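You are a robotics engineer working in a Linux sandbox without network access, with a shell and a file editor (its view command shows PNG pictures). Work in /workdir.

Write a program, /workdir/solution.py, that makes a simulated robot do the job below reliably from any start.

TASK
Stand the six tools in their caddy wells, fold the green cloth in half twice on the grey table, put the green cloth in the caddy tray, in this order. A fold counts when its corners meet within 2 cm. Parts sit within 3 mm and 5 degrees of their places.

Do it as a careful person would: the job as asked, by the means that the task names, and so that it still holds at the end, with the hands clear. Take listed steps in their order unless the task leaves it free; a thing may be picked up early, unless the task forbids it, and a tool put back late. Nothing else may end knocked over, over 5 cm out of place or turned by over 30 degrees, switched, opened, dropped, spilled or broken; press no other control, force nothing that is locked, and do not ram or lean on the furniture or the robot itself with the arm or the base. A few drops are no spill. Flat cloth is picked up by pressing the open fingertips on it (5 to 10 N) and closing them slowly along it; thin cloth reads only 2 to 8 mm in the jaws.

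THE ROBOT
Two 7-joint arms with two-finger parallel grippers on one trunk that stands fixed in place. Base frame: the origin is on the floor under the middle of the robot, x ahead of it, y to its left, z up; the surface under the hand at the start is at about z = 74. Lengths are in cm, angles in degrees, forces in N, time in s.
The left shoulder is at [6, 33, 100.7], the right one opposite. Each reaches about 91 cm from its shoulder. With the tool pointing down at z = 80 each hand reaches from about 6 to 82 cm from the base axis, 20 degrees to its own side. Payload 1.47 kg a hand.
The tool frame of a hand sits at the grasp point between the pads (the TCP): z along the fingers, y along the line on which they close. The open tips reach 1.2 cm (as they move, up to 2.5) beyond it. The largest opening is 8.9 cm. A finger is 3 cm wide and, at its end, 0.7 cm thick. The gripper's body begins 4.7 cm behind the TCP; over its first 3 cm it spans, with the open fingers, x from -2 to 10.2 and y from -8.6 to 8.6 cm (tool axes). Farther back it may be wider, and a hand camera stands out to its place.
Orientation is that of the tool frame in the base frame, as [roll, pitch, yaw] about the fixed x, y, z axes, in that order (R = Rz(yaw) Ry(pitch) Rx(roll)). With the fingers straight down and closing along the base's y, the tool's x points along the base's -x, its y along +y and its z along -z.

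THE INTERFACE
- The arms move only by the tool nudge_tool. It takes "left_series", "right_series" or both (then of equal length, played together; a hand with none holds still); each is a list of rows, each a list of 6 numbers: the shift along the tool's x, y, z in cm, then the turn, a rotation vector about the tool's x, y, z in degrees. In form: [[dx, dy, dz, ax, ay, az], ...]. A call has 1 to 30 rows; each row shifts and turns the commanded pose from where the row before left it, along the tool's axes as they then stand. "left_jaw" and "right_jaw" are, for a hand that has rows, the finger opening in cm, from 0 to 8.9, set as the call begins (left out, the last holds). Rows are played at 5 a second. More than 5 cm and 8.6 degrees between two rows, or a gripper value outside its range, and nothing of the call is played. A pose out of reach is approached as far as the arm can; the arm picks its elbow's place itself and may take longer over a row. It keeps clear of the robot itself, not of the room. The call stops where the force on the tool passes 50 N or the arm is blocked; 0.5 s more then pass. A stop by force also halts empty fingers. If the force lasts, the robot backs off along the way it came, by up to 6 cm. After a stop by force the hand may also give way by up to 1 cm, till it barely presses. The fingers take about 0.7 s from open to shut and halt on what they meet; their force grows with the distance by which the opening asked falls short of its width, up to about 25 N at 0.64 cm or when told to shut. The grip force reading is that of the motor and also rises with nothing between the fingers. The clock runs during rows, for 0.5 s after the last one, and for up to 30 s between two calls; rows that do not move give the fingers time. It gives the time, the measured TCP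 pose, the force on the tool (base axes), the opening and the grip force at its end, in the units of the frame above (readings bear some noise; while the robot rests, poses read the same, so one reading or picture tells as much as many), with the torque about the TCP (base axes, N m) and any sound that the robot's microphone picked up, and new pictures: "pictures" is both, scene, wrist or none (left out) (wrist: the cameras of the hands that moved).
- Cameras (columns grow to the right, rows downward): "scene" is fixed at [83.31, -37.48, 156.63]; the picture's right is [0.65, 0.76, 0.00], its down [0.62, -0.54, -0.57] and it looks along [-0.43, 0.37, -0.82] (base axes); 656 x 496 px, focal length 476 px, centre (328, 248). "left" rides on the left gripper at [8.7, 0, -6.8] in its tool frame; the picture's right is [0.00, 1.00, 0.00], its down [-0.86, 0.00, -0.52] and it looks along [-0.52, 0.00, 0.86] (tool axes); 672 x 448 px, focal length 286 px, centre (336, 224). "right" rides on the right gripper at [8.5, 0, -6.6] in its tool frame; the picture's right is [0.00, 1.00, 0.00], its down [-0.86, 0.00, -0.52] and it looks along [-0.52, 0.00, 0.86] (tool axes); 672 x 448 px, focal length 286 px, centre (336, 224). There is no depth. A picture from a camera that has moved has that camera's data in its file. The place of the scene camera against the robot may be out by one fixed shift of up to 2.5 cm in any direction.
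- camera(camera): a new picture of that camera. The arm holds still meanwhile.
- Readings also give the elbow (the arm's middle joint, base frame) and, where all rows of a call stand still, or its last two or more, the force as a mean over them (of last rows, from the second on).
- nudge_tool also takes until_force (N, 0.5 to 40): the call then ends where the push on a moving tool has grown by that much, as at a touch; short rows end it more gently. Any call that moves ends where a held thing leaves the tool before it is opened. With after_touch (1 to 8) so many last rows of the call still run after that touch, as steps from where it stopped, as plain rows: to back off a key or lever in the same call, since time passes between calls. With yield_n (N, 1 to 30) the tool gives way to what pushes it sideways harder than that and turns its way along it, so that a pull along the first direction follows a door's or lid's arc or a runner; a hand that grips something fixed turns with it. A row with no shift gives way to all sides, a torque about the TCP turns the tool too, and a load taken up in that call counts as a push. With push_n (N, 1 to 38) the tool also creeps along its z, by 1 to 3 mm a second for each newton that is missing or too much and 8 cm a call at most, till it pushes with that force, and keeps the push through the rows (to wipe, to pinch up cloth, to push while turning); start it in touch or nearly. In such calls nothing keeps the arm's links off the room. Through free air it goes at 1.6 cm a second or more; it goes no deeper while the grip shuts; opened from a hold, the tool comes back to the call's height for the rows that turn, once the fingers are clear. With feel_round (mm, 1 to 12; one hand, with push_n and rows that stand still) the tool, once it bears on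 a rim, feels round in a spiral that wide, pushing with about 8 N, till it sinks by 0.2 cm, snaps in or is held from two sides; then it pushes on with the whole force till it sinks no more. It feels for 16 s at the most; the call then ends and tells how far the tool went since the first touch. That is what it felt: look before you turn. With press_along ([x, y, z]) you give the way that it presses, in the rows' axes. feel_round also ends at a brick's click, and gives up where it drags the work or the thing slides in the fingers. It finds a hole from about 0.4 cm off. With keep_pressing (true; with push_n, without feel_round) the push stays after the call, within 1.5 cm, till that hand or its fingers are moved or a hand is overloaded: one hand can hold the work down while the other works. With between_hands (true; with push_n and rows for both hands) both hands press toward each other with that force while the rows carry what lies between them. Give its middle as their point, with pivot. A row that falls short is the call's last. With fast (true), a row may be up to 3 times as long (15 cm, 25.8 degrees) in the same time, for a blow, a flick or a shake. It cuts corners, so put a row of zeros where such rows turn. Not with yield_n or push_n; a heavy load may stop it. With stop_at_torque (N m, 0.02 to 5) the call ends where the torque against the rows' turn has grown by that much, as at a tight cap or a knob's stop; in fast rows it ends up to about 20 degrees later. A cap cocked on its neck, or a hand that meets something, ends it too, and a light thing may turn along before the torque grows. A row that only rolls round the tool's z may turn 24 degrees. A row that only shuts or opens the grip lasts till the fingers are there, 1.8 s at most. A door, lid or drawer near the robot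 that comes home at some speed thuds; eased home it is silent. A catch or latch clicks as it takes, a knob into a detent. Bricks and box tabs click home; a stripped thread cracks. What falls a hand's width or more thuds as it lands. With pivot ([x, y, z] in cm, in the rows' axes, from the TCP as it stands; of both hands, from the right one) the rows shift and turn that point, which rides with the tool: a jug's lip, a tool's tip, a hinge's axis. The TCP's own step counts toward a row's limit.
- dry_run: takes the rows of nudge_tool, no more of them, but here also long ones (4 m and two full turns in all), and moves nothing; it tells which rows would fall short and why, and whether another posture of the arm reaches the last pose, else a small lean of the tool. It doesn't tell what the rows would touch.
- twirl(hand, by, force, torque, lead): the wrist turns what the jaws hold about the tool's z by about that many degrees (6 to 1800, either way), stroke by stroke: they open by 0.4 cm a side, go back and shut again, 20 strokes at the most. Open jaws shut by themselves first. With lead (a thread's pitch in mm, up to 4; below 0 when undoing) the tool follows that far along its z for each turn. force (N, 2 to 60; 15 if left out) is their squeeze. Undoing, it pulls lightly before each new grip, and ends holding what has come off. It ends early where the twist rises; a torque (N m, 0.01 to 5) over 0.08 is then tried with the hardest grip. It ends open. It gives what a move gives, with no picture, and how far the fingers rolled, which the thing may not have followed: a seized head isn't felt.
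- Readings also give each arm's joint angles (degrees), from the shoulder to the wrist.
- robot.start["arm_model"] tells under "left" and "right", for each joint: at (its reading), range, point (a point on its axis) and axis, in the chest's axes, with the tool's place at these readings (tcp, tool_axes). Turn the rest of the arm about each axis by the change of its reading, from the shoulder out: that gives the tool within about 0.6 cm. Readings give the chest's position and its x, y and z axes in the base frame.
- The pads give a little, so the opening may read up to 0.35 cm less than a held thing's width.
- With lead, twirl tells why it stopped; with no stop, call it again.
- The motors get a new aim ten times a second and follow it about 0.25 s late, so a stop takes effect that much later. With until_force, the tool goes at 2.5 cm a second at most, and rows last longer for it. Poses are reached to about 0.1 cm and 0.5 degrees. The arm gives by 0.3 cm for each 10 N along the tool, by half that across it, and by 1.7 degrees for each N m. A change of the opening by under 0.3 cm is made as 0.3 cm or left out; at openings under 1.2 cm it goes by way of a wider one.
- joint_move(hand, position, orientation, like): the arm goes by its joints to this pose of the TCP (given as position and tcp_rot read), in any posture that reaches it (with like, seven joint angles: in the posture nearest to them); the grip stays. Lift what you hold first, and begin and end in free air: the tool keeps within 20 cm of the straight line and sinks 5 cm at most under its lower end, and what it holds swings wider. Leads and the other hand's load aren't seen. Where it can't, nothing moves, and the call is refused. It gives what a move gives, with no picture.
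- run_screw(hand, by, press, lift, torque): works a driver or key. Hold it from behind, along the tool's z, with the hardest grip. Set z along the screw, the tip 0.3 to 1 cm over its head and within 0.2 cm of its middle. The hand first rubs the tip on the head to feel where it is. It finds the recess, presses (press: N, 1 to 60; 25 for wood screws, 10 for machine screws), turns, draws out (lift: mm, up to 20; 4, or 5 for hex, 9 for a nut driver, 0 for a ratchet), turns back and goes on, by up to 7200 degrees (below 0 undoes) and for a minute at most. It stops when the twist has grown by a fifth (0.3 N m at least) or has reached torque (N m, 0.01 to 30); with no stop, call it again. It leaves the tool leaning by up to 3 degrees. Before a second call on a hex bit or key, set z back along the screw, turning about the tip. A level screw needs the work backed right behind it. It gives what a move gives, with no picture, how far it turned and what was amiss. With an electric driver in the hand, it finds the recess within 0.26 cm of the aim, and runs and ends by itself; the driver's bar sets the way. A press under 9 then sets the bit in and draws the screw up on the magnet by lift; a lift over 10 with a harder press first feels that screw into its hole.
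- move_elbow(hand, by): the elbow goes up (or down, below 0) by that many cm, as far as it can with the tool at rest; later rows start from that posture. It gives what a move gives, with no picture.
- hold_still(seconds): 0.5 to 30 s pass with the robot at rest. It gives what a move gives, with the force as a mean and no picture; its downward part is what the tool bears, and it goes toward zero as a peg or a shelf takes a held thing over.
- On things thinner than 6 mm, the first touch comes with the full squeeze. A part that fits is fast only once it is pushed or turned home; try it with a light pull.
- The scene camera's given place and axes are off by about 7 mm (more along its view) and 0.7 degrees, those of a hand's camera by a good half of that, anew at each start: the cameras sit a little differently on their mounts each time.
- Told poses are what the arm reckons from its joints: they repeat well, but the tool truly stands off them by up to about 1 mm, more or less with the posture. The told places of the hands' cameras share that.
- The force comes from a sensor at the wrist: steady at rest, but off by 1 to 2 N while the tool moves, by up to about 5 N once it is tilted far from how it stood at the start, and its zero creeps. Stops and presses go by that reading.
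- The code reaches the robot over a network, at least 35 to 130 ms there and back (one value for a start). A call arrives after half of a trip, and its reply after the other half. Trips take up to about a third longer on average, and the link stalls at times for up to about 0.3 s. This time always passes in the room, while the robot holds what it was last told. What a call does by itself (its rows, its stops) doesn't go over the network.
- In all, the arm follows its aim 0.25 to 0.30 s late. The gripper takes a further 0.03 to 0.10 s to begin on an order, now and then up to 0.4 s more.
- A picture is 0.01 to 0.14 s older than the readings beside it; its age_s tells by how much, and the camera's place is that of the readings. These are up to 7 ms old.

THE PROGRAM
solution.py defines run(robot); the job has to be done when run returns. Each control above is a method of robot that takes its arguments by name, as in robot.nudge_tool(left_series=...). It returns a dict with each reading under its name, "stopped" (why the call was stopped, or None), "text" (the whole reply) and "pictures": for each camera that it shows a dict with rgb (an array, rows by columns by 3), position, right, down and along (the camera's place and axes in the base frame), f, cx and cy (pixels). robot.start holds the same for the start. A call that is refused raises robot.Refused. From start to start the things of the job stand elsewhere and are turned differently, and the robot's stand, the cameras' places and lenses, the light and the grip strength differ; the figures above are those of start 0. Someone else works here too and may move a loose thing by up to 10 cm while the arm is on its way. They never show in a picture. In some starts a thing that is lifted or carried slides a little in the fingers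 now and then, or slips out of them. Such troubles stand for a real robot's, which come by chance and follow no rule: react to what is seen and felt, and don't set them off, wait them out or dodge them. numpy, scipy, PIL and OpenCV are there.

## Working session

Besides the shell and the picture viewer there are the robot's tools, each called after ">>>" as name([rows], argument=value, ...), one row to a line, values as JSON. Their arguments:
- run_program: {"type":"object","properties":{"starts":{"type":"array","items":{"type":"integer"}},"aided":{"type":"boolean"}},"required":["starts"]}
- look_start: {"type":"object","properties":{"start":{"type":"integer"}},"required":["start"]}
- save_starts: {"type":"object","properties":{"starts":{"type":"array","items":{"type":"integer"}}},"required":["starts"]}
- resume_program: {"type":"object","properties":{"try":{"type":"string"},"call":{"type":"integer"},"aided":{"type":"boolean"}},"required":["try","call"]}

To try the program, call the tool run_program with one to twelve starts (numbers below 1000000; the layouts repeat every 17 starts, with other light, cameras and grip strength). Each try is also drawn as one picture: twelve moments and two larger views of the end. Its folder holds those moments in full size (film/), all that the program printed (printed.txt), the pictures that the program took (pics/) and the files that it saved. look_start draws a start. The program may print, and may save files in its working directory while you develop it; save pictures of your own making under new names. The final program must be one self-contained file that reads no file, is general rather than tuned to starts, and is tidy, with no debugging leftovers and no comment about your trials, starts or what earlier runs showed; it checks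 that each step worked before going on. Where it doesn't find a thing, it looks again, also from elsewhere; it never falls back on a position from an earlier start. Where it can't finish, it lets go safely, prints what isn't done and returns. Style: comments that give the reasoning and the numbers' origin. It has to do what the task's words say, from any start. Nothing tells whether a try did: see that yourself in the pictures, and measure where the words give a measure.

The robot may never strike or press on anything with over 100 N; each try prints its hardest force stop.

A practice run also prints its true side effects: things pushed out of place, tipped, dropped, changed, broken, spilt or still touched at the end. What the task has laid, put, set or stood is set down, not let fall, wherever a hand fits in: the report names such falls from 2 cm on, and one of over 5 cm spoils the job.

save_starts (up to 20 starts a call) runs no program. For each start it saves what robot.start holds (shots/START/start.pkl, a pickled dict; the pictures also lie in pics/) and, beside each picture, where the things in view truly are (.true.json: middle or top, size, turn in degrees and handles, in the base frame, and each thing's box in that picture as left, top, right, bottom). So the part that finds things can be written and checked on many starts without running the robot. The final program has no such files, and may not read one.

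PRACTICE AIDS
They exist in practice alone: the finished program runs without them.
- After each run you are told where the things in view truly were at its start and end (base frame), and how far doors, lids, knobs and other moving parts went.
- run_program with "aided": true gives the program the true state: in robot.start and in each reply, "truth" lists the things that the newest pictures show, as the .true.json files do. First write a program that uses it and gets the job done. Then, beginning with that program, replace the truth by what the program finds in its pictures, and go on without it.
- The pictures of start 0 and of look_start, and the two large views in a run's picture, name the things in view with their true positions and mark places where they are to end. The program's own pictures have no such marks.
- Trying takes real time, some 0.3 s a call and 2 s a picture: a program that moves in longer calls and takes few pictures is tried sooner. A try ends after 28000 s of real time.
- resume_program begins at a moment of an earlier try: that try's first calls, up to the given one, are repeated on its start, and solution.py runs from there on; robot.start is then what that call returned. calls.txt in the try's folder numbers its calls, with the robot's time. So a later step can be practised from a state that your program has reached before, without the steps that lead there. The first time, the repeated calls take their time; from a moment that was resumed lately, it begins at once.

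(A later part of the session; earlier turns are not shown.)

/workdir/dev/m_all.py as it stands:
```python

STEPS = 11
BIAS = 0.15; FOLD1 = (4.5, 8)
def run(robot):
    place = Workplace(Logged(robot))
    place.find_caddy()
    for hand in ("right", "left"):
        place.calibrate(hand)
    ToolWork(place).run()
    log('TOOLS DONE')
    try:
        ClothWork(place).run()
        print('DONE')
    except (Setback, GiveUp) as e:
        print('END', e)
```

```bash
cd /workdir; wc -l src/*.py dev/f2.py dev/m_f2.py dev/m_all.py; cat src/cloth_do.py
```

```text
   157 src/caddy.py
   576 src/cloth_do.py
   152 src/cloth_see.py
   224 src/motion.py
   225 src/tool_do.py
   179 src/tool_see.py
   111 src/view.py
   115 src/work.py
    77 dev/f2.py
    84 dev/m_f2.py
    15 dev/m_all.py
  1915 total


# ---------------------------------------------------------------------------
# Handling the cloth
# ---------------------------------------------------------------------------

AHEAD = np.array([1.0, 0.0])
RIGHT = np.array([0.0, -1.0])
LAY_YAWS = {"left": (0, 180), "right": (-330, -160)}  # the cameras keep off the caddy
STAND_BY = pose((34, 14), 102, 90)


class ClothHands:
    """Pinching, carrying and letting go, in the free part of the table to the right of the caddy."""

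    def __init__(self, place):
        self.place, self.arms = place, place.arms
        self.held = {}  # for each hand that holds the cloth, the opening from which it pinched
        self.measure_room()
        self.where = np.array([45.0, self.line - 18])  # where to look for the cloth
        self.laid_at = None                            # the x of the side that was held last

    def measure_room(self):
        """The cloth is laid ahead of x = start and to the right of y = line.

        The left hand has to pass the caddy 3 cm inside that line, leaning over it where its arm is too short.
        """
        place = self.place
        corners = place.caddy.corners()
        rim = np.vstack([np.linspace(a, b, 20) for a, b in zip(corners, np.roll(corners, 1, axis=0))])
        self.balls = np.vstack([np.c_[on_level(rim, RIM - 0.5), np.full(len(rim), 0.5)]]
                               + [tool.balls() for tool in place.tools if tool.foot is not None])
        self.start = max(place.table.near + 4, 25)
        self.line = min(corners[:, 1].min() - 2.8, -11)
        while min(hand_clearance(in_reach("left", pose((x, self.line - 3), TABLE + 1, yaw)), 3, self.balls)
                  for x in self.start + np.arange(0, 36, 2) for yaw in (0, 90, 180)) < 1.2:
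            self.line -= 0.5
        log('work area', self.start, self.line)  # DEV

    def look(self, folds=0):
        """The cloth's outline from straight above, by the right hand's camera; whole, if that can be had."""
        place, z = self.place, (112.0, 104.0, 98.0)[folds]
        elsewhere = [(45, self.line - 22), place.caddy.middle, (62, self.line - 22), (42, self.line - 45)]
        for attempt in range(6):
            outside = place.caddy.outside(self.where)
            if outside < 6 or self.where[1] > -12:
                place.park("left")
            elif self.arms.pose("left")[1] < STAND_BY[1] - 3:
                place.go(left=place.way_to("left", STAND_BY))
            view = place.look("right", aimed(on_level(self.where, TABLE), z, -180, tilt=18, off=17))
            outline = Outline(view, (TABLE if outside > 0 else FLOOR) + 0.12 * 2 ** folds)
            if outline.area > 40:
                self.where = outline.middle
                if outline.whole or attempt >= 2:
                    return outline
                z = min(z + 6, 118)
            elif elsewhere:
                self.where, z = np.array(elsewhere.pop(0)), 114
        raise GiveUp("I can't find the cloth")

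    def was_held(self, point):
        return self.laid_at is not None and abs(point[0] - self.laid_at) < 6

    def pinch_pose(self, hand, point, closing, opening, partner=None, level=TABLE, shift=(0, 0)):
        """The best pose for a pinch at the point that closes along the heading: its merit, and the pose.

        Out of easy reach the hand leans, but only about the closing line, so that both fingers
        bear on the cloth; they do so with their inner corners then. `partner` is the other
        hand's point, and `shift` how far this one is to slide.
        """
        side = towards(closing + 90)
        side *= np.sign(side @ (point - SHOULDER[hand][:2]))
        options = []
        for turn in (90, -90):
            yaw, room = free_yaw(hand, point, closing + turn)
            for lean in range(0, 30, 2):
                p = pose(point + 1.3 * min(lean / 6, 1) * side, level, yaw, lean * side)
                if reach_left_over(hand, p) > 1:
                    break
            way = np.linspace(p, p + pose(shift, 0, 0), 1 + int(np.linalg.norm(shift)))
            clearance = min(hand_clearance(q, opening, self.balls) for q in way)
            merit = -0.08 * lean - 0.15 * max(35 - room, 0) - 10 * max(0.8 - clearance, 0)
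            merit -= 5 * max(1 - reach_left_over(hand, p), 0) + 5 * max(1 - self.place.table.inside(point), 0)
            merit -= 2 * max(18.5 - dist(point - 8.6 * towards(yaw), SHOULDER[OTHER[hand]][:2]), 0)  # the camera's room
            if partner is not None:
                # Neither the camera nor the forearm may come near the other hand.
                merit -= 0.4 * max(19 - dist(point - 8 * towards(yaw), partner), 0)
                arm = np.linspace(SHOULDER[hand][:2], point, 20)
                merit -= 0.7 * max(15 - np.linalg.norm(arm - partner, axis=1).min(), 0)
                yaw += wrap(-90 - heading(SIDE[hand] * (partner - point)))
            # To come side by side with the other, the hand shouldn't have to twist the cloth.
            options.append((merit - 0.01 * abs(yaw - np.clip(yaw, *LAY_YAWS[hand])), p))
        return max(options, key=lambda option: option[0])

    def touch_down(self, poses, before, opening):
        """Set the open fingers on the cloth at the poses (by hand), if it still lies as the outline `before` shows."""
        place = self.place
        between, ways = np.mean([p[:2] for p in poses.values()], axis=0), {}
        for hand, p in poses.items():
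            # Two hands do their turning 7 cm farther out, where their cameras can't meet.
            out = pose(p[:2] + 7 * unit(p[:2] - between), CLEAR, p[3], p[4:])
            way = place.way_to(hand, out)
            ways[hand] = [in_reach(hand, q, 1) for q in (way[0], way[-1], at_height(p, CLEAR), at_height(p, TABLE + 11))]
        place.go(**ways, jaw=opening, rest=1, look=True)
        for hand, p in poses.items():
            log('  same', hand, before.agreement(Outline(place.view(hand), before.z), p[:2]))  # DEV
            if before.agreement(Outline(place.view(hand), before.z), p[:2]) < 0.75:
                raise Setback("the cloth isn't where it was")
        DEV_pinch(self, poses)  # DEV
        self.sink(poses, opening)

    def sink(self, poses, opening):
        arms = self.arms
        over = {hand: at_height(p, p[2] + 2.5) for hand, p in poses.items()}
        arms.move(**over, jaw=opening, step=1.5, until_force=4)
        if any(dist(arms.pose(hand)[:2], p[:2]) > 0.6 or arms.pose(hand)[2] > p[2] + 3.5 for hand, p in over.items()):
            raise Setback("a hand doesn't get to the cloth")
        arms.move(**{hand: at_height(p, p[2] - 0.5) for hand, p in poses.items()}, step=0.45, until_force=3)

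    def slide(self, shifts, push):
        """Move the hands over the table while they press on it."""
        self.arms.move(**{hand: self.arms.pose(hand) + pose(shift, 0, 0) for hand, shift in shifts.items()},
                       step=0.6, push_n=push)

    def pinch(self, poses, before, tries, slack=None, slowly=False):
        """Pinch the cloth up, with each (opening, push) of the tries in turn till the fingers hold it.

        Empty fingers shut to under 0.15 cm; cloth keeps them 0.2 or more apart.
        With `slack`, each hand first slides that far.
        """
        arms = self.arms
        self.touch_down(poses, before, tries[0][0])
        for attempt, (opening, push) in enumerate(tries):
            if attempt:
                self.sink(poses, opening)
            arms.stay(poses, 2, push_n=push)
            if slack:
                self.slide({hand: slack[hand] for hand in poses}, push)
            for jaw in (*np.arange(opening - 0.5, 1.4, -0.5 if slowly else -OPEN)[not slowly:], 0):
                arms.stay(poses, 1, jaw=jaw, push_n=push)
            log('  GRIP', opening, push, *[arms.gap(hand) for hand in poses])  # DEV
            missed = {hand: p for hand, p in poses.items() if arms.gap(hand) < 0.18}
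            self.held.update({hand: opening for hand in poses if hand not in missed})
            if missed:
                # Opened on the cloth, the fingers spread out again what they've gathered.
                arms.stay(missed, 1, jaw=opening, push_n=push)
            arms.move(**{hand: at_height(arms.pose(hand), p[2] + 1.5) for hand, p in poses.items()}, step=1)
            poses = missed
            if not missed:
                return
        if self.held:
            self.press_open(6)
        self.rise(missed)
        raise Setback("the fingers missed the cloth")

    def carry(self, **move):
        """A move with the cloth in the fingers."""
        self.place.go(**move)
        self.check_grip()

    def check_grip(self):
        if any(self.arms.gap(hand) < 0.09 for hand in self.held):
            raise Setback("the cloth slipped out")

    def rise(self, hands):
        self.arms.move(**{hand: in_reach(hand, self.arms.pose(hand) + pose((0, 0), 4, 0), 1) for hand in hands}, step=1.5)

    def release(self, way=np.zeros(2), opening=3.0):
        """Open, draw the fingers off the cloth along `way`, and rise."""
        hands, self.held = list(self.held), {}
        if hands:
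            self.arms.stay(hands, jaw=opening)
            self.arms.move(**{hand: in_reach(hand, self.arms.pose(hand) + pose(way, 0.2, 0), 1) for hand in hands}, step=1.5)
            self.rise(hands)

    def press_open(self, push, strokes=None):
        """Let go by undoing the pinch: the fingers open while they bear on the cloth, and may stroke it flat."""
        arms, held = self.arms, self.held
        arms.move(**{hand: at_height(arms.pose(hand), TABLE - 0.5) for hand in held}, step=0.45, until_force=1.5)
        arms.stay(held, 1, push_n=push)
        arms.stay(held, 1, jaw=max(held.values()), push_n=push)
        self.held = {}
        if strokes:
            self.slide(strokes, 2)
        self.rise(held)

    def put_down(self):
        """After a setback: set down what is still held, so that it doesn't fall, and let go."""
        arms, ways = self.arms, {}
        for hand in self.held:
            p = arms.pose(hand)
            if p[2] > TABLE + 4 and arms.gap(hand) > 0.09:
                xy = np.array([self.start + 6, self.line - 5 - 15 * (hand == "right" and len(ways))])
                high = TABLE + 44 if self.place.caddy.outside(p[:2]) < 4 else p[2]
                # It sinks with a drag toward the robot, so that it isn't crumpled.
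                ways[hand] = [in_reach(hand, pose(*way, p[3]))
                              for way in ((p, high), (xy + 20 * AHEAD + 3 * RIGHT, high), (xy, TABLE + 2))]
                self.where, self.laid_at = xy + 10 * AHEAD, None
        if len(ways) == 1:
            empty = OTHER[next(iter(ways))]
            arms.move(**{empty: self.place.way_to(empty, PARKED[empty])})
        if ways:
            arms.move(**ways, step=3)
        self.release()

    def lift_side_by_side(self, x, y, z, spare):
        """Bring the left hand up to x, y, z and the right one beside it, `spare` closer; returns their yaws."""
        left, right = self.arms.pose("left"), self.arms.pose("right")
        apart, turn = dist(left[:2], right[:2]), wrap(-90 - heading(right[:2] - left[:2]))
        yaws = {hand: np.clip(p[3] + turn, *LAY_YAWS[hand]) for hand, p in zip(HANDS, (left, right))}
        ways = {"left": [], "right": []}
        for share, rise in ((0, 0.3), (0.25, 0.7), (0.5, 1), (0.75, 1), (1, 1)):
            xy = left[:2] + share * ((x, y) - left[:2])
            # The robot keeps its hands 19.5 cm apart.
            reach = max(apart - spare, min(apart, 20)) * towards(-90 - (1 - share) * turn)
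            for hand, p, point in zip(HANDS, (left, right), (xy, xy + reach)):
                there = pose(point, p[2] + rise * (z - p[2]), p[3] + share * (yaws[hand] - p[3]))
                ways[hand].append(in_reach(hand, there))
        self.carry(**ways, step=3, rest=1)
        return yaws

    def lay(self, ends, yaws, way, path, step):
        """Carry the cloth along a path of (distance from the hands' ends along `way`, height, lean)."""
        ways = {hand: [in_reach(hand, pose(xy + on * way, z, yaws[hand], -lean * way)) for on, z, lean in path]
                for hand, xy in ends.items()}
        self.carry(**{hand: poses[0] for hand, poses in ways.items()}, step=3, rest=2)
        DEV_hang(self, path[0][1] < TABLE + 20)  # DEV
        self.carry(**{hand: poses[1:] for hand, poses in ways.items()}, step=step)

    def shift_into_reach(self, outline, point):
        """The least shift of the cloth, on the free table, that lets the left hand work upright at the point."""
        shifts = np.array(list(itertools.product(np.arange(-30, 31, 1.5), repeat=2)))
        edge, there = outline.points[::10] + shifts[:, None], point + shifts
        swept = np.min([self.place.caddy.outside(edge - share * shifts[:, None]).min(axis=1) for share in (0, 0.3, 0.6)], axis=0)
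        trouble = np.maximum([np.linalg.norm(there - SHOULDER["left"][:2], axis=1) - 70,
                              5 - self.place.caddy.outside(there),
                              30 * (min(2, self.place.caddy.outside(outline.points).min()) - swept),
                              3 * (2 - self.place.table.inside(edge).min(axis=1)),
                              3 * (edge[..., 0].max(axis=1) - self.start - 42)], 0)
        return shifts[np.argmin(np.linalg.norm(shifts, axis=1) + 4 * trouble.sum(axis=0))]

    def drag(self, outline, shift):
        """Slide the cloth over the table under two fingers, which press near the edge that leads."""
        way, options = unit(shift), []
        for on, aside in itertools.product(np.arange(-4, 24, 1.5), (0, -3, 3)):
            point = outline.centre + on * way + aside * across(way)
            if outline.covers(point + 2.8 * towards(np.arange(0, 360, 45)).T).all():
                options.append((on - abs(aside), point))
        for _, point in sorted(options, key=lambda option: -option[0]):
            merit, p = self.pinch_pose("right", point, heading(way) + 90, 3, shift=shift)
            if merit > -3:
                log('  DRAG', shift)  # DEV
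                self.touch_down({"right": p}, outline, 3)
                self.arms.stay(["right"], 2, push_n=5)
                self.slide({"right": shift}, 5)
                self.rise(["right"])
                self.where, self.laid_at = outline.middle + shift, self.laid_at and self.laid_at + shift[0]
                return True
        return False


# ---------------------------------------------------------------------------
# Spreading the cloth
#
# Cloth that hangs and is then laid down with a drag lies flat, and its own
# corners trail. So the heap is lifted by two tips and laid, then by the side
< truncated lines 280-339 >
...ands):
        self.hands, self.arms = hands, hands.arms
        self.chance = np.random.default_rng(0)
        self.widest, self.luck, self.drags = 0.0, 0.0, 0

    def step(self, outline):
        """Lay the cloth out once more, or first bring it to where both hands can."""
        # Lays that open it no further may keep the same fold in it, so then the choice is varied.
        self.luck = 0.0 if outline.area > self.widest + 30 else min(self.luck + 0.25, 1.5)
        self.widest = max(self.widest, outline.area)
        hold, poses, shift = self.choose(outline)
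        self.drags = self.drags + 1 if shift is not None else 0
        if shift is not None and self.hands.drag(outline, shift):
            return
        if shift is not None or hold is None:
            self.fetch(outline)
        else:
            self.lay_out(outline, hold, poses)

    def choose(self, outline):
        """The hold that promises most, its poses, and the shift that the cloth needs first, if any."""
        hands, options = self.hands, []
        on_caddy = hands.place.caddy.outside(outline.points).min() < -3
        for a, b in itertools.permutations([] if on_caddy else outline.corners, 2):
            if dist(a.point, b.point) > 19 and abs(wrap(heading(b.point - a.point) + 100)) < 100:
                hold = Hold(hands, outline, a, b)
                worth = hold.worth + self.luck * self.chance.normal()
                least, ease, poses = hold.plan()
                if least > -4:
                    options.append((worth + ease, hold, poses, None))
                if ease < -2 and self.drags < 2:
                    shift = hands.shift_into_reach(outline, poses["left"][:2])
                    least, ease, poses = hold.plan(shift)
                    if least > -4 and np.linalg.norm(shift) > 2:
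                        options.append((worth + ease - 1.5 - 0.05 * np.linalg.norm(shift), hold, poses, shift))
        for o in sorted(options, key=lambda o: -o[0])[:3]: log('  hold', '%.1f' % o[0], o[1].tips['left'].point, o[1].tips['right'].point, o[1].by_side, '%.1f' % o[1].worth, o[3])  # DEV
        return max(options, key=lambda option: option[0], default=(0, None, None, None))[1:]

    def lay_out(self, outline, hold, poses):
        """Hang the cloth taut between the hands and lay it away from the robot or toward it."""
        hands, arms = self.hands, self.arms
        if hold.by_side:
            # The inner fingers would pull the edge taut between them and slip, so it's given slack.
            hands.pinch(poses, outline, ((3.2, 6), (4.2, 8)), slack={hand: 1.2 * SIDE[hand] * hold.along for hand in HANDS})
        else:
            hands.pinch(poses, outline, ON_A_HEAP)
        overhang = 5.2 if hold.by_side else 3.0
        # Held by a side it's laid the same way up, else that side would stay turned over.
        way = -1 if hold.by_side and hold.inward @ across(hold.along) > 0 else 1
        y = hands.line - overhang
        yaws = hands.lift_side_by_side(hands.start + (4 if way > 0 else 22), y, TABLE + 35, 0.5 if hold.by_side else 2)
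        wide = arms.pose("right")
        wide[1] = y - 44
        arms.move(right=wide, step=0.35, until_force=1.5)
        hands.check_grip()
        apart = dist(arms.pose("left")[:3], arms.pose("right")[:3]) - 0.6
        # Held along a side it hangs 30 cm deep, held across (38 cm apart) 22 cm. Then it
        # will lie as a triangle, and the left hand has to get at its corner again.
        hang = np.interp(apart, (31, 38), (29.5, 23))
        way = -1 if apart > 28.5 else way
        way = getattr(self, 'force_way', None) or way  # DEV
        log('STRETCH', apart, arms.gap('left'), arms.gap('right'), way, 'side' if hold.by_side else 'tips')  # DEV
        x = hands.start + (hang + 4) * (way > 0)
        path = [(-hang - 4, hang + 2), (-hang - 1, hang - 1), (-hang / 2, hang / 2 - 0.5), (0, 3.3)]
        ends = {"left": np.array([x, y]), "right": np.array([x, y - apart])}
        hands.lay(ends, yaws, way * AHEAD, [(on, TABLE + z, 0) for on, z in path], step=2.5)
        # Each corner sticks down out of its pinch. It's set down with a move toward the other hand, so that it's laid outward.
        landing = ((SWAY, {"left": 0.8, "right": 3.3}), (0, {"left": 0.6, "right": 0.6}))
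        hands.carry(**{hand: [in_reach(hand, pose(ends[hand] + sway * RIGHT, TABLE + z[hand], yaws[hand])) for sway, z in landing]
                       for hand in HANDS}, step=1)
        hands.press_open(3, {hand: 1.5 * way * AHEAD - SIDE[hand] * (overhang - 2.7) * RIGHT for hand in HANDS})
        hands.where, hands.laid_at = np.array([x - way * hang / 2, y - apart / 2]), x

    def fetch(self, outline):
        """With the right hand alone, lift the cloth by a tip and draw it out toward the left hand."""
        hands, caddy, options = self.hands, self.hands.place.caddy, []
        spots = [(tip.point + 3 * tip.inward, tip.inward, min(tip.doubt, 3)) for tip in outline.corners]
        spots += [(edge + 3 * unit(outline.centre - edge), outline.centre - edge, 6) for edge in outline.points[::20]]
        for point, inward, doubt in spots:
            level = caddy.level(point)
            if outline.covers(point) and all(caddy.level(point + 3 * way) == level for way in towards(np.arange(0, 360, 45)).T):
                for turn in (90, 50, 130):
                    merit, p = hands.pinch_pose("right", point, heading(inward) + turn, 4.2, level=level)
                    if merit > -4:
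                        options.append((merit - doubt + 0.5 * self.chance.normal(), p))
        if not options:
            raise GiveUp("I can't get at the cloth")
        p = max(options, key=lambda option: option[0])[1]
        log('  FETCH')  # DEV
        hands.place.park("left")
        hands.pinch({"right": p}, outline, ON_A_HEAP)
        # By a corner it hangs 42 cm deep.
        hands.carry(right=in_reach("right", at_height(p, TABLE + 45)), step=3)
        end = np.array([hands.start + 7, hands.line - 4])
        hands.lay({"right": end}, {"right": np.clip(p[3], -300, -240)}, -RIGHT,
                  [(-40, TABLE + 45, 0), (-40, TABLE + 39, 0), (-20, TABLE + 17, 0), (-2, TABLE + 2, 0), (0, TABLE + 1, 0)], step=3)
        hands.press_open(3)
        hands.where, hands.laid_at, self.widest = end + 18 * RIGHT, None, 0.0


# ---------------------------------------------------------------------------
# Folding the cloth and putting it in the tray
#
# Lifted by its middle line, the cloth's halves hang together; laid down with a
# drag, their corners trail together.
# ---------------------------------------------------------------------------

STEPS = 40


class ClothWork:
    def __init__(self, place):
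        self.place, self.arms = place, place.arms
        self.hands = ClothHands(place)
        self.spreading = Spreading(self.hands)
        self.folds, self.fold_way = 0, RIGHT  # the folds made so far, and the way that the last one faces
        self.allowed = 0.9                    # the flaw (cm) with which the cloth counts as lying open

    def middle_line(self, outline):
        """The middles of the left and right sides, if the cloth lies open."""
        if outline.area < 0.92 * CLOTH ** 2:
            return None
        box = outline.box(RIGHT)
        log('  square', np.array([heading(box.way), box.length, box.width, box.misfit]), *DEV_square(self, box.middle, box.way))  # DEV
        if max(abs(box.length - CLOTH), abs(box.width - CLOTH)) > 1.5 or box.misfit > 2.5:
            return None
        # A corner that is turned over is blunt, or it shortens a side, as a ripple does.
        corners, blunt = map(np.array, zip(*(box.corner(*ends) for ends in ((-1, -1), (-1, 1), (1, 1), (1, -1)))))
        sides = np.linalg.norm(corners - np.roll(corners, -1, axis=0), axis=1)
        log('   flaw', sides, blunt, self.allowed)  # DEV
        if max(CLOTH - sides.min(), 1.3 * blunt.max()) > self.allowed:
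            self.allowed += 0.2
            return None
        ends = []
        for side, (near, far) in ((-1, corners[:2, 1]), (1, corners[:1:-1, 1])):
            # Ripples lie where it was held, so the middle is reckoned from the end that trailed.
            held = sum(end * self.hands.was_held(box.to_base((0, end * box.width / 2))) for end in (-1, 1))
            along = (near + far) / 2 + 0.3 + 0.45 * held * max(CLOTH - (far - near), 0)
            ends.append(box.to_base((box.edge(0, side, along, 2.5), along)))
        return ends

    def lay_fold(self, ends, yaws, way):
        """Lay the hanging halves along `way`, so that the hands end at `ends`, and let go.

        They hang 14 cm. An 8 cm drag on their edges turns both backward, and the lean tips the fold over forward.
        """
        path = ((-26, 17.5, 0), (-25, 14.2, 0), (-17, 12.3, 0), (-13.5, 11, 0), (-2, 1.8, 20), (0, 0.8, 20))
        self.hands.lay(ends, yaws, way, [(on, TABLE + z, lean) for on, z, lean in path], step=2)
        self.hands.release(2.5 * way, opening=1.5)
        self.hands.where, self.hands.laid_at = np.mean(list(ends.values()), axis=0) - 7 * way, None
        self.folds, self.fold_way = self.folds + 1, way

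    def fold_once(self, outline, ends):
        """Both hands lift the middle line by its ends."""
        hands, line = self.hands, unit(ends[1] - ends[0])
        merits, poses = zip(*(hands.pinch_pose(hand, end + 1.3 * SIDE[hand] * line, heading(line) + 90, 4.5, other)
                              for hand, end, other in zip(HANDS, ends, ends[::-1])))
        log('  fold merits', merits)  # DEV
        if min(merits) < -2.5:
            shift = hands.shift_into_reach(outline, ends[0])
            if np.linalg.norm(shift) < 1 or not hands.drag(outline, shift):
                self.spreading.step(outline)
            return
        self.allowed += 1  # a pinch that misses leaves a harmless ripple
        hands.pinch(dict(zip(HANDS, poses)), outline, [FOLD1], slowly=True)
        self.allowed -= 1
        apart = dist(self.arms.pose("left")[:2], self.arms.pose("right")[:2]) - 0.2
        x, y = max(hands.start + 6, 35), hands.line - 3
        yaws = hands.lift_side_by_side(x + 26, y, TABLE + 17.5, spare=0.2)
        self.lay_fold({"left": np.array([x, y]), "right": np.array([x, y - apart])}, yaws, -AHEAD)
        hands.laid_at = x

    def fold_again(self, outline, box):
        """The doubled cloth is stiff enough to hang square from one pinch in its middle.

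        There the fingers would often slide the upper layer alone. At the fold they get both,
        so a pinch there first raises a ridge across the cloth, and then the ridge is taken.
        """
        hands, arms = self.hands, self.arms
        way = across(box.way) * np.sign(across(box.way) @ RIGHT)
        middle = box.middle + BIAS * way
        at_fold = middle + (box.length / 2 - 1.2) * box.way
        p = hands.pinch_pose("right", at_fold, heading(way), RIDGE)[1]
        DEV_catch(self, box, None)  # DEV
        hands.pinch({"right": p}, outline, [(RIDGE, 6)], slowly=True)
        DEV_catch(self, box, 'ridge')  # DEV
        arms.stay(["right"], jaw=4.5)
        # The ridge sinks toward the open edge, and the hand leans to stand square to it.
        arms.move(right=[pose(middle, TABLE + z, p[3], LEAN * box.way) for z in (1.5, HOVER)], step=1.5, look=True)
        arms.stay(["right"], 1, jaw=0)
        log('  GRIP', RIDGE, LEAN, arms.gap('right'))  # DEV
        hands.carry(right=pose(middle, TABLE + 3, p[3], LEAN * box.way), step=1)
        DEV_catch(self, box, 'squeeze')  # DEV
        hands.carry(right=pose(middle, TABLE + 17.5, p[3]), step=2)
        self.lay_fold({"right": box.middle + 15 * way}, {"right": p[3]}, way)

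    def put_in_tray(self, outline, box):
        """Lift the folded cloth by its last fold, which holds all four layers, and lay it in the tray."""
        place, hands, caddy = self.place, self.hands, self.place.caddy
        tray = caddy.to_base(TRAY_MIDDLE)
        # One finger stands 5 cm in from the fold and the other on the table beside it.
        point = box.to_base((box.edge(0, 1, 0, 3) - 2.3, 0))
        # It hangs 13 cm deep and is drawn in over a wall, which turns its lower edge back as the table would.
        path = ((-12.5, 17.5), (-12.5, 14.2), (-6, 12), (3, 3.8), (5.6, 2.8), (5, 1.3))
        options = []
        for drawn, turn in itertools.product(caddy.yaw + np.array([0, 90, 180]), (90, -90)):
            grip_yaw, grip_room = free_yaw("right", point, heading(box.way) + turn)
            yaw, room = free_yaw("right", tray, drawn + turn)
            poses = [in_reach("right", pose(tray + on * towards(drawn), FLOOR + z, yaw), 1.5) for on, z in path]
            clearance = min(hand_clearance(p, 6, hands.balls) for p in poses + [at_height(poses[-1], FLOOR)])
            merit = 3 * min(clearance, 0.6) + 0.1 * (min(room, 35) + min(grip_room, 35)) - 0.003 * abs(yaw - grip_yaw)
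            options.append((merit - 0.2 * np.linalg.norm(poses[-1][4:]), pose(point, TABLE, grip_yaw), poses, towards(drawn)))
        log('  tray merits', np.array([o[0] for o in options]))  # DEV
        _, grip, poses, way = max(options, key=lambda option: option[0])
        place.park("left")
        hands.pinch({"right": grip}, outline, ((6, 6), (6.5, 8)))
        high = CLEAR + 14
        hands.carry(right=[at_height(grip, TABLE + 3), pose(point - 8 * box.way, TABLE + 18, grip[3])], step=2)
        hands.carry(right=[at_height(self.arms.pose("right"), high), in_reach("right", at_height(poses[0], high)), poses[0]],
                    step=2.5, turn=5, rest=2, look=True)
        log('** hang', DEV_meet(self))  # DEV
        hands.carry(right=poses[1:], step=1.5)
        hands.press_open(6)
        hands.where, self.fold_way = tray, way

    def well_folded(self, box):
        """Corners that don't meet make the outline longer than half the cloth, or less square."""
        return box.length < 17 and abs(box.width - (31.7, 16)[self.folds - 1]) < 1 and box.misfit < 1.6

    def run(self):
        for _ in range(STEPS):
            try:
                outline = self.hands.look(self.folds)
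                box = outline.box(self.fold_way)
                DEV_state(self, outline, box)  # DEV
                if self.folds and not self.well_folded(box):
                    self.folds = 0
                elif self.folds == 2 and self.place.caddy.outside(box.middle) < 0:
                    return
                elif self.folds == 2:
                    self.put_in_tray(outline, box)
                elif self.folds == 1:
                    self.fold_again(outline, box)
                elif (ends := self.middle_line(outline)) is not None:
                    self.fold_once(outline, ends)
                else:
                    self.spreading.step(outline)
            except Setback as setback:
                log('SETBACK', setback)  # DEV
                self.hands.put_down()
        raise GiveUp("the cloth won't lie as it should")
```

```bash
cd /workdir; cat dev/f2.py; tail -30 dev/m_f2.py; cat dev/m_all.py; cat dev/build.py
```

```text
BIAS = 0.15; FOLD1 = (4.5, 8); SWAY = 2
def guarded(c, f, *a):
    try: return f(c, *a)
    except (ValueError, TypeError, IndexError) as e: log("SETBACK code", repr(e))
    except Setback as s:
        log('SETBACK', s); c.hands.put_down()
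        if 'get there' in str(s):
            for h in HANDS: c.place.straighten(h); c.place.park(h)
def close(c, hs, opening, push, step=0.75):
    c.arms.stay(hs, 2, push_n=push)
    for g in (*np.arange(opening - step, 1.4, -step), 0): c.arms.stay(hs, 1, jaw=g, push_n=push)
def shot(c, box, label):
    c.arms.stay(HANDS, 1, pictures='wrist'); C = DEV_corners(c); C0 = c.C0
    way = across(box.way); sg = np.sign((C0[:, :2] - box.middle) @ way); inward = -sg * ((C - C0)[:, :2] @ way)
    top = np.array([C0[k, 2] >= C0[sg == sg[k], 2].max() for k in range(4)])
    log('**', label, 'gaps', c.arms.gap('left'), c.arms.gap('right'), 'top %.1f bottom %.1f' % (inward[top].sum(), inward[~top].sum()), c.arms.robot.n)
def turned(p, about, by, to):
    R = np.array([towards(by), across(towards(by))]).T
    return pose(to + R @ (p[:2] - about), p[2], p[3] + by, R @ p[4:])
def fold2(c, outline, box, names, leans=(22, 10), inset=(2.0, 1.7)):
    hands, arms = c.hands, c.arms; c.C0 = DEV_corners(c); v = box.way
    poses = {}
    for hand, end, lean, ins in zip(HANDS, (1, -1), leans, inset):
        mid = np.mean([box.edge(1, s, end * 2.5, 3.5, end * 6) for s in (1, -1)])
        point = box.to_base((box.edge(0, end, 0, 2.5) - end * ins, mid))
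        poses[hand] = pose(point, TABLE + 1.5 * np.sin(np.radians(lean)), free_yaw(hand, point, heading(v))[0], -lean * end * v)
    log('  poses', poses, reach_left_over('left', poses['left']))
    L, R = poses['left'], poses['right']
    c.place.go(left=c.place.way_to('left', at_height(L, CLEAR) + pose((0, 12), 0, 0)), right=c.place.way_to('right', at_height(R, CLEAR) + pose(-5 * v, 0, 0)), jaw=4.5)
    c.place.go(left=[at_height(L, CLEAR - 2), at_height(L, TABLE + 3)], right=[at_height(R, CLEAR - 2) + pose(-3 * v, 0, 0), at_height(R, TABLE + 3)], step=3)
    def down(hs): arms.move(**{h: at_height(poses[h], poses[h][2] - 0.5) for h in hs}, step=0.45, until_force=3)
    for k, name in enumerate(names):
        hs = HANDS if k == 0 else ['right']
        opening = 6.0 if name == 'wide' else 4.5
        if k == 0 and name in ('first', 'wide'):
            down(['left']); close(c, ['left'], 4.5, 7); hs = ['right']
            arms.move(left=at_height(L, L[2] + 1.5), right=at_height(R, TABLE + 3.5), jaw={'right': opening}, step=1); shot(c, box, 'left')
        elif k: arms.stay(['right'], 1, jaw=opening)
        down(hs)
        if name == 'expose':
            arms.stay(hs, 1, push_n=3); hands.slide({'right': 1.2 * v}, 3)
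            arms.move(right=[at_height(R, R[2] + 1) + pose(1.2 * v, 0, 0), at_height(R, R[2] + 1)], step=1); shot(c, box, 'exposed'); down(['right'])
        close(c, hs, opening, 14 if name == 'hard' else 8); hands.held = {h: 4.5 for h in HANDS}
        arms.move(**{h: at_height(poses[h], poses[h][2] + 1.5) for h in HANDS}, step=1); shot(c, box, name)
        if 0.32 <= arms.gap('right') <= 0.55 or k == len(names) - 1: break
        arms.move(right=at_height(R, R[2] - 0.5), step=0.45, until_force=1.5)
        arms.stay(['right'], 1, push_n=6); arms.stay(['right'], 1, jaw=opening, push_n=6)
        arms.move(right=at_height(R, R[2] + 2), step=1)
    hands.carry(**{h: at_height(poses[h], TABLE + 6) for h in HANDS}, step=1.5); shot(c, box, 'up6')
    by = wrap(90 - heading(v)); x, y = 35, hands.line - 8
    ends = {h: turned(poses[h], L[:2], by, np.array([x, y])) for h in HANDS}
    ways = {h: [at_height(poses[h], TABLE + 17.5) + pose((3, 0), 0, 0)] for h in HANDS}
    for s in (0.25, 0.5, 0.75, 1):
        to = (1 - s) * (L[:2] + (3, 0)) + s * np.array([x + 26, y])
        for h in HANDS: ways[h].append(in_reach(h, at_height(turned(poses[h], L[:2], s * by, to), TABLE + 17.5)))
    hands.carry(**ways, step=2.5, turn=6, rest=2); shot(c, box, 'hang'); log('** hang', DEV_meet(c), np.round(DEV_corners(c) - arms.pose('right')[:3], 1).tolist())
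    path = ((-25, 14.2, 0), (-17, 12.3, 0), (-13.5, 11, 0), (-2, 2.1, 20), (0, 1.2, 20)); way = -AHEAD
    hands.carry(**{h: [in_reach(h, pose(e[:2] + on * way, TABLE + z, e[3], e[4:] - lean * way)) for on, z, lean in path] for h, e in ends.items()}, step=2)
    shot(c, box, 'laid'); log('** laid', DEV_meet(c))
    hands.release(2.5 * way, opening=1.5)
    hands.where, hands.laid_at = np.array([x + 7, y - 6]), None; c.folds, c.fold_way = 2, way
def to_fold1(c, n=7, allowed=1.3):
    c.allowed = allowed
    for k in range(n):
        o = c.hands.look(0); DEV_state(c, o, o.box(RIGHT))
        if (ends := c.middle_line(o)) is not None: guarded(c, lambda c: c.fold_once(o, ends))
        elif k < n - 1: c.allowed += 0.2 * (o.area > 930); guarded(c, lambda c: c.spreading.step(o))
        if c.folds: return True
def bare(robot):
    place = Workplace(Logged(robot)); place.find_caddy()
    for t in place.tools:
        tr = place.arms.robot.truth(t.name)
        if tr: t.foot = on_level(tr['centre'][:2], FLOOR)
    place.calibrate('right')
    c = ClothWork(place)
    c.rng = np.random.default_rng(int(abs(sum(robot.start['left_joint angles']) * 100 + sum(robot.start['right_position']) * 1000)))
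    return c
        for h in HANDS: ways[h].append(in_reach(h, at_height(turned(poses[h], L[:2], s * by, to), TABLE + 17.5)))
    hands.carry(**ways, step=2.5, turn=6, rest=2); shot(c, box, 'hang'); log('** hang', DEV_meet(c), np.round(DEV_corners(c) - arms.pose('right')[:3], 1).tolist())
    path = ((-25, 14.2, 0), (-17, 12.3, 0), (-13.5, 11, 0), (-2, 2.1, 20), (0, 1.2, 20)); way = -AHEAD
    hands.carry(**{h: [in_reach(h, pose(e[:2] + on * way, TABLE + z, e[3], e[4:] - lean * way)) for on, z, lean in path] for h, e in ends.items()}, step=2)
    shot(c, box, 'laid'); log('** laid', DEV_meet(c))
    hands.release(2.5 * way, opening=1.5)
    hands.where, hands.laid_at = np.array([x + 7, y - 6]), None; c.folds, c.fold_way = 2, way
def to_fold1(c, n=7, allowed=1.3):
    c.allowed = allowed
    for k in range(n):
        o = c.hands.look(0); DEV_state(c, o, o.box(RIGHT))
        if (ends := c.middle_line(o)) is not None: guarded(c, lambda c: c.fold_once(o, ends))
        elif k < n - 1: c.allowed += 0.2 * (o.area > 930); guarded(c, lambda c: c.spreading.step(o))
        if c.folds: return True
def bare(robot):
    place = Workplace(Logged(robot)); place.find_caddy()
    for t in place.tools:
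        tr = place.arms.robot.truth(t.name)
        if tr: t.foot = on_level(tr['centre'][:2], FLOOR)
    place.calibrate('right')
    c = ClothWork(place)
    c.rng = np.random.default_rng(int(abs(sum(robot.start['left_joint angles']) * 100 + sum(robot.start['right_position']) * 1000)))
    return c
def run(robot):
    c = bare(robot)
    if not to_fold1(c, 6): return
    o = c.hands.look(1); box = o.box(c.fold_way); DEV_state(c, o, box)
    names = list(c.rng.permutation(['plain', 'first', 'wide', 'expose', 'hard']))[:3]
    guarded(c, fold2, o, box, names)
    o = c.hands.look(2); DEV_state(c, o, o.box(c.fold_way))

STEPS = 11
BIAS = 0.15; FOLD1 = (4.5, 8)
def run(robot):
    place = Workplace(Logged(robot))
    place.find_caddy()
    for hand in ("right", "left"):
        place.calibrate(hand)
    ToolWork(place).run()
    log('TOOLS DONE')
    try:
        ClothWork(place).run()
        print('DONE')
    except (Setback, GiveUp) as e:
        print('END', e)
"""build.py main.py [modules..]  -> dev solution;  build.py final -> final"""
import sys
MODS=['motion','view','caddy','tool_see','cloth_see','work','tool_do','cloth_do']
import os
s=''.join(open(f'src/{n}.py').read() for n in MODS if os.path.exists(f'src/{n}.py'))
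if sys.argv[1]=='final':
    s+=open('src/main.py').read()
    s=''.join(l for l in s.splitlines(True) if not l.rstrip().endswith('# DEV'))
else:
    s+=open('dev/logger.py').read()+open(sys.argv[1]).read()
open('solution.py','w').write(s); compile(s,'solution.py','exec'); print(len(s.splitlines()),'lines')
```

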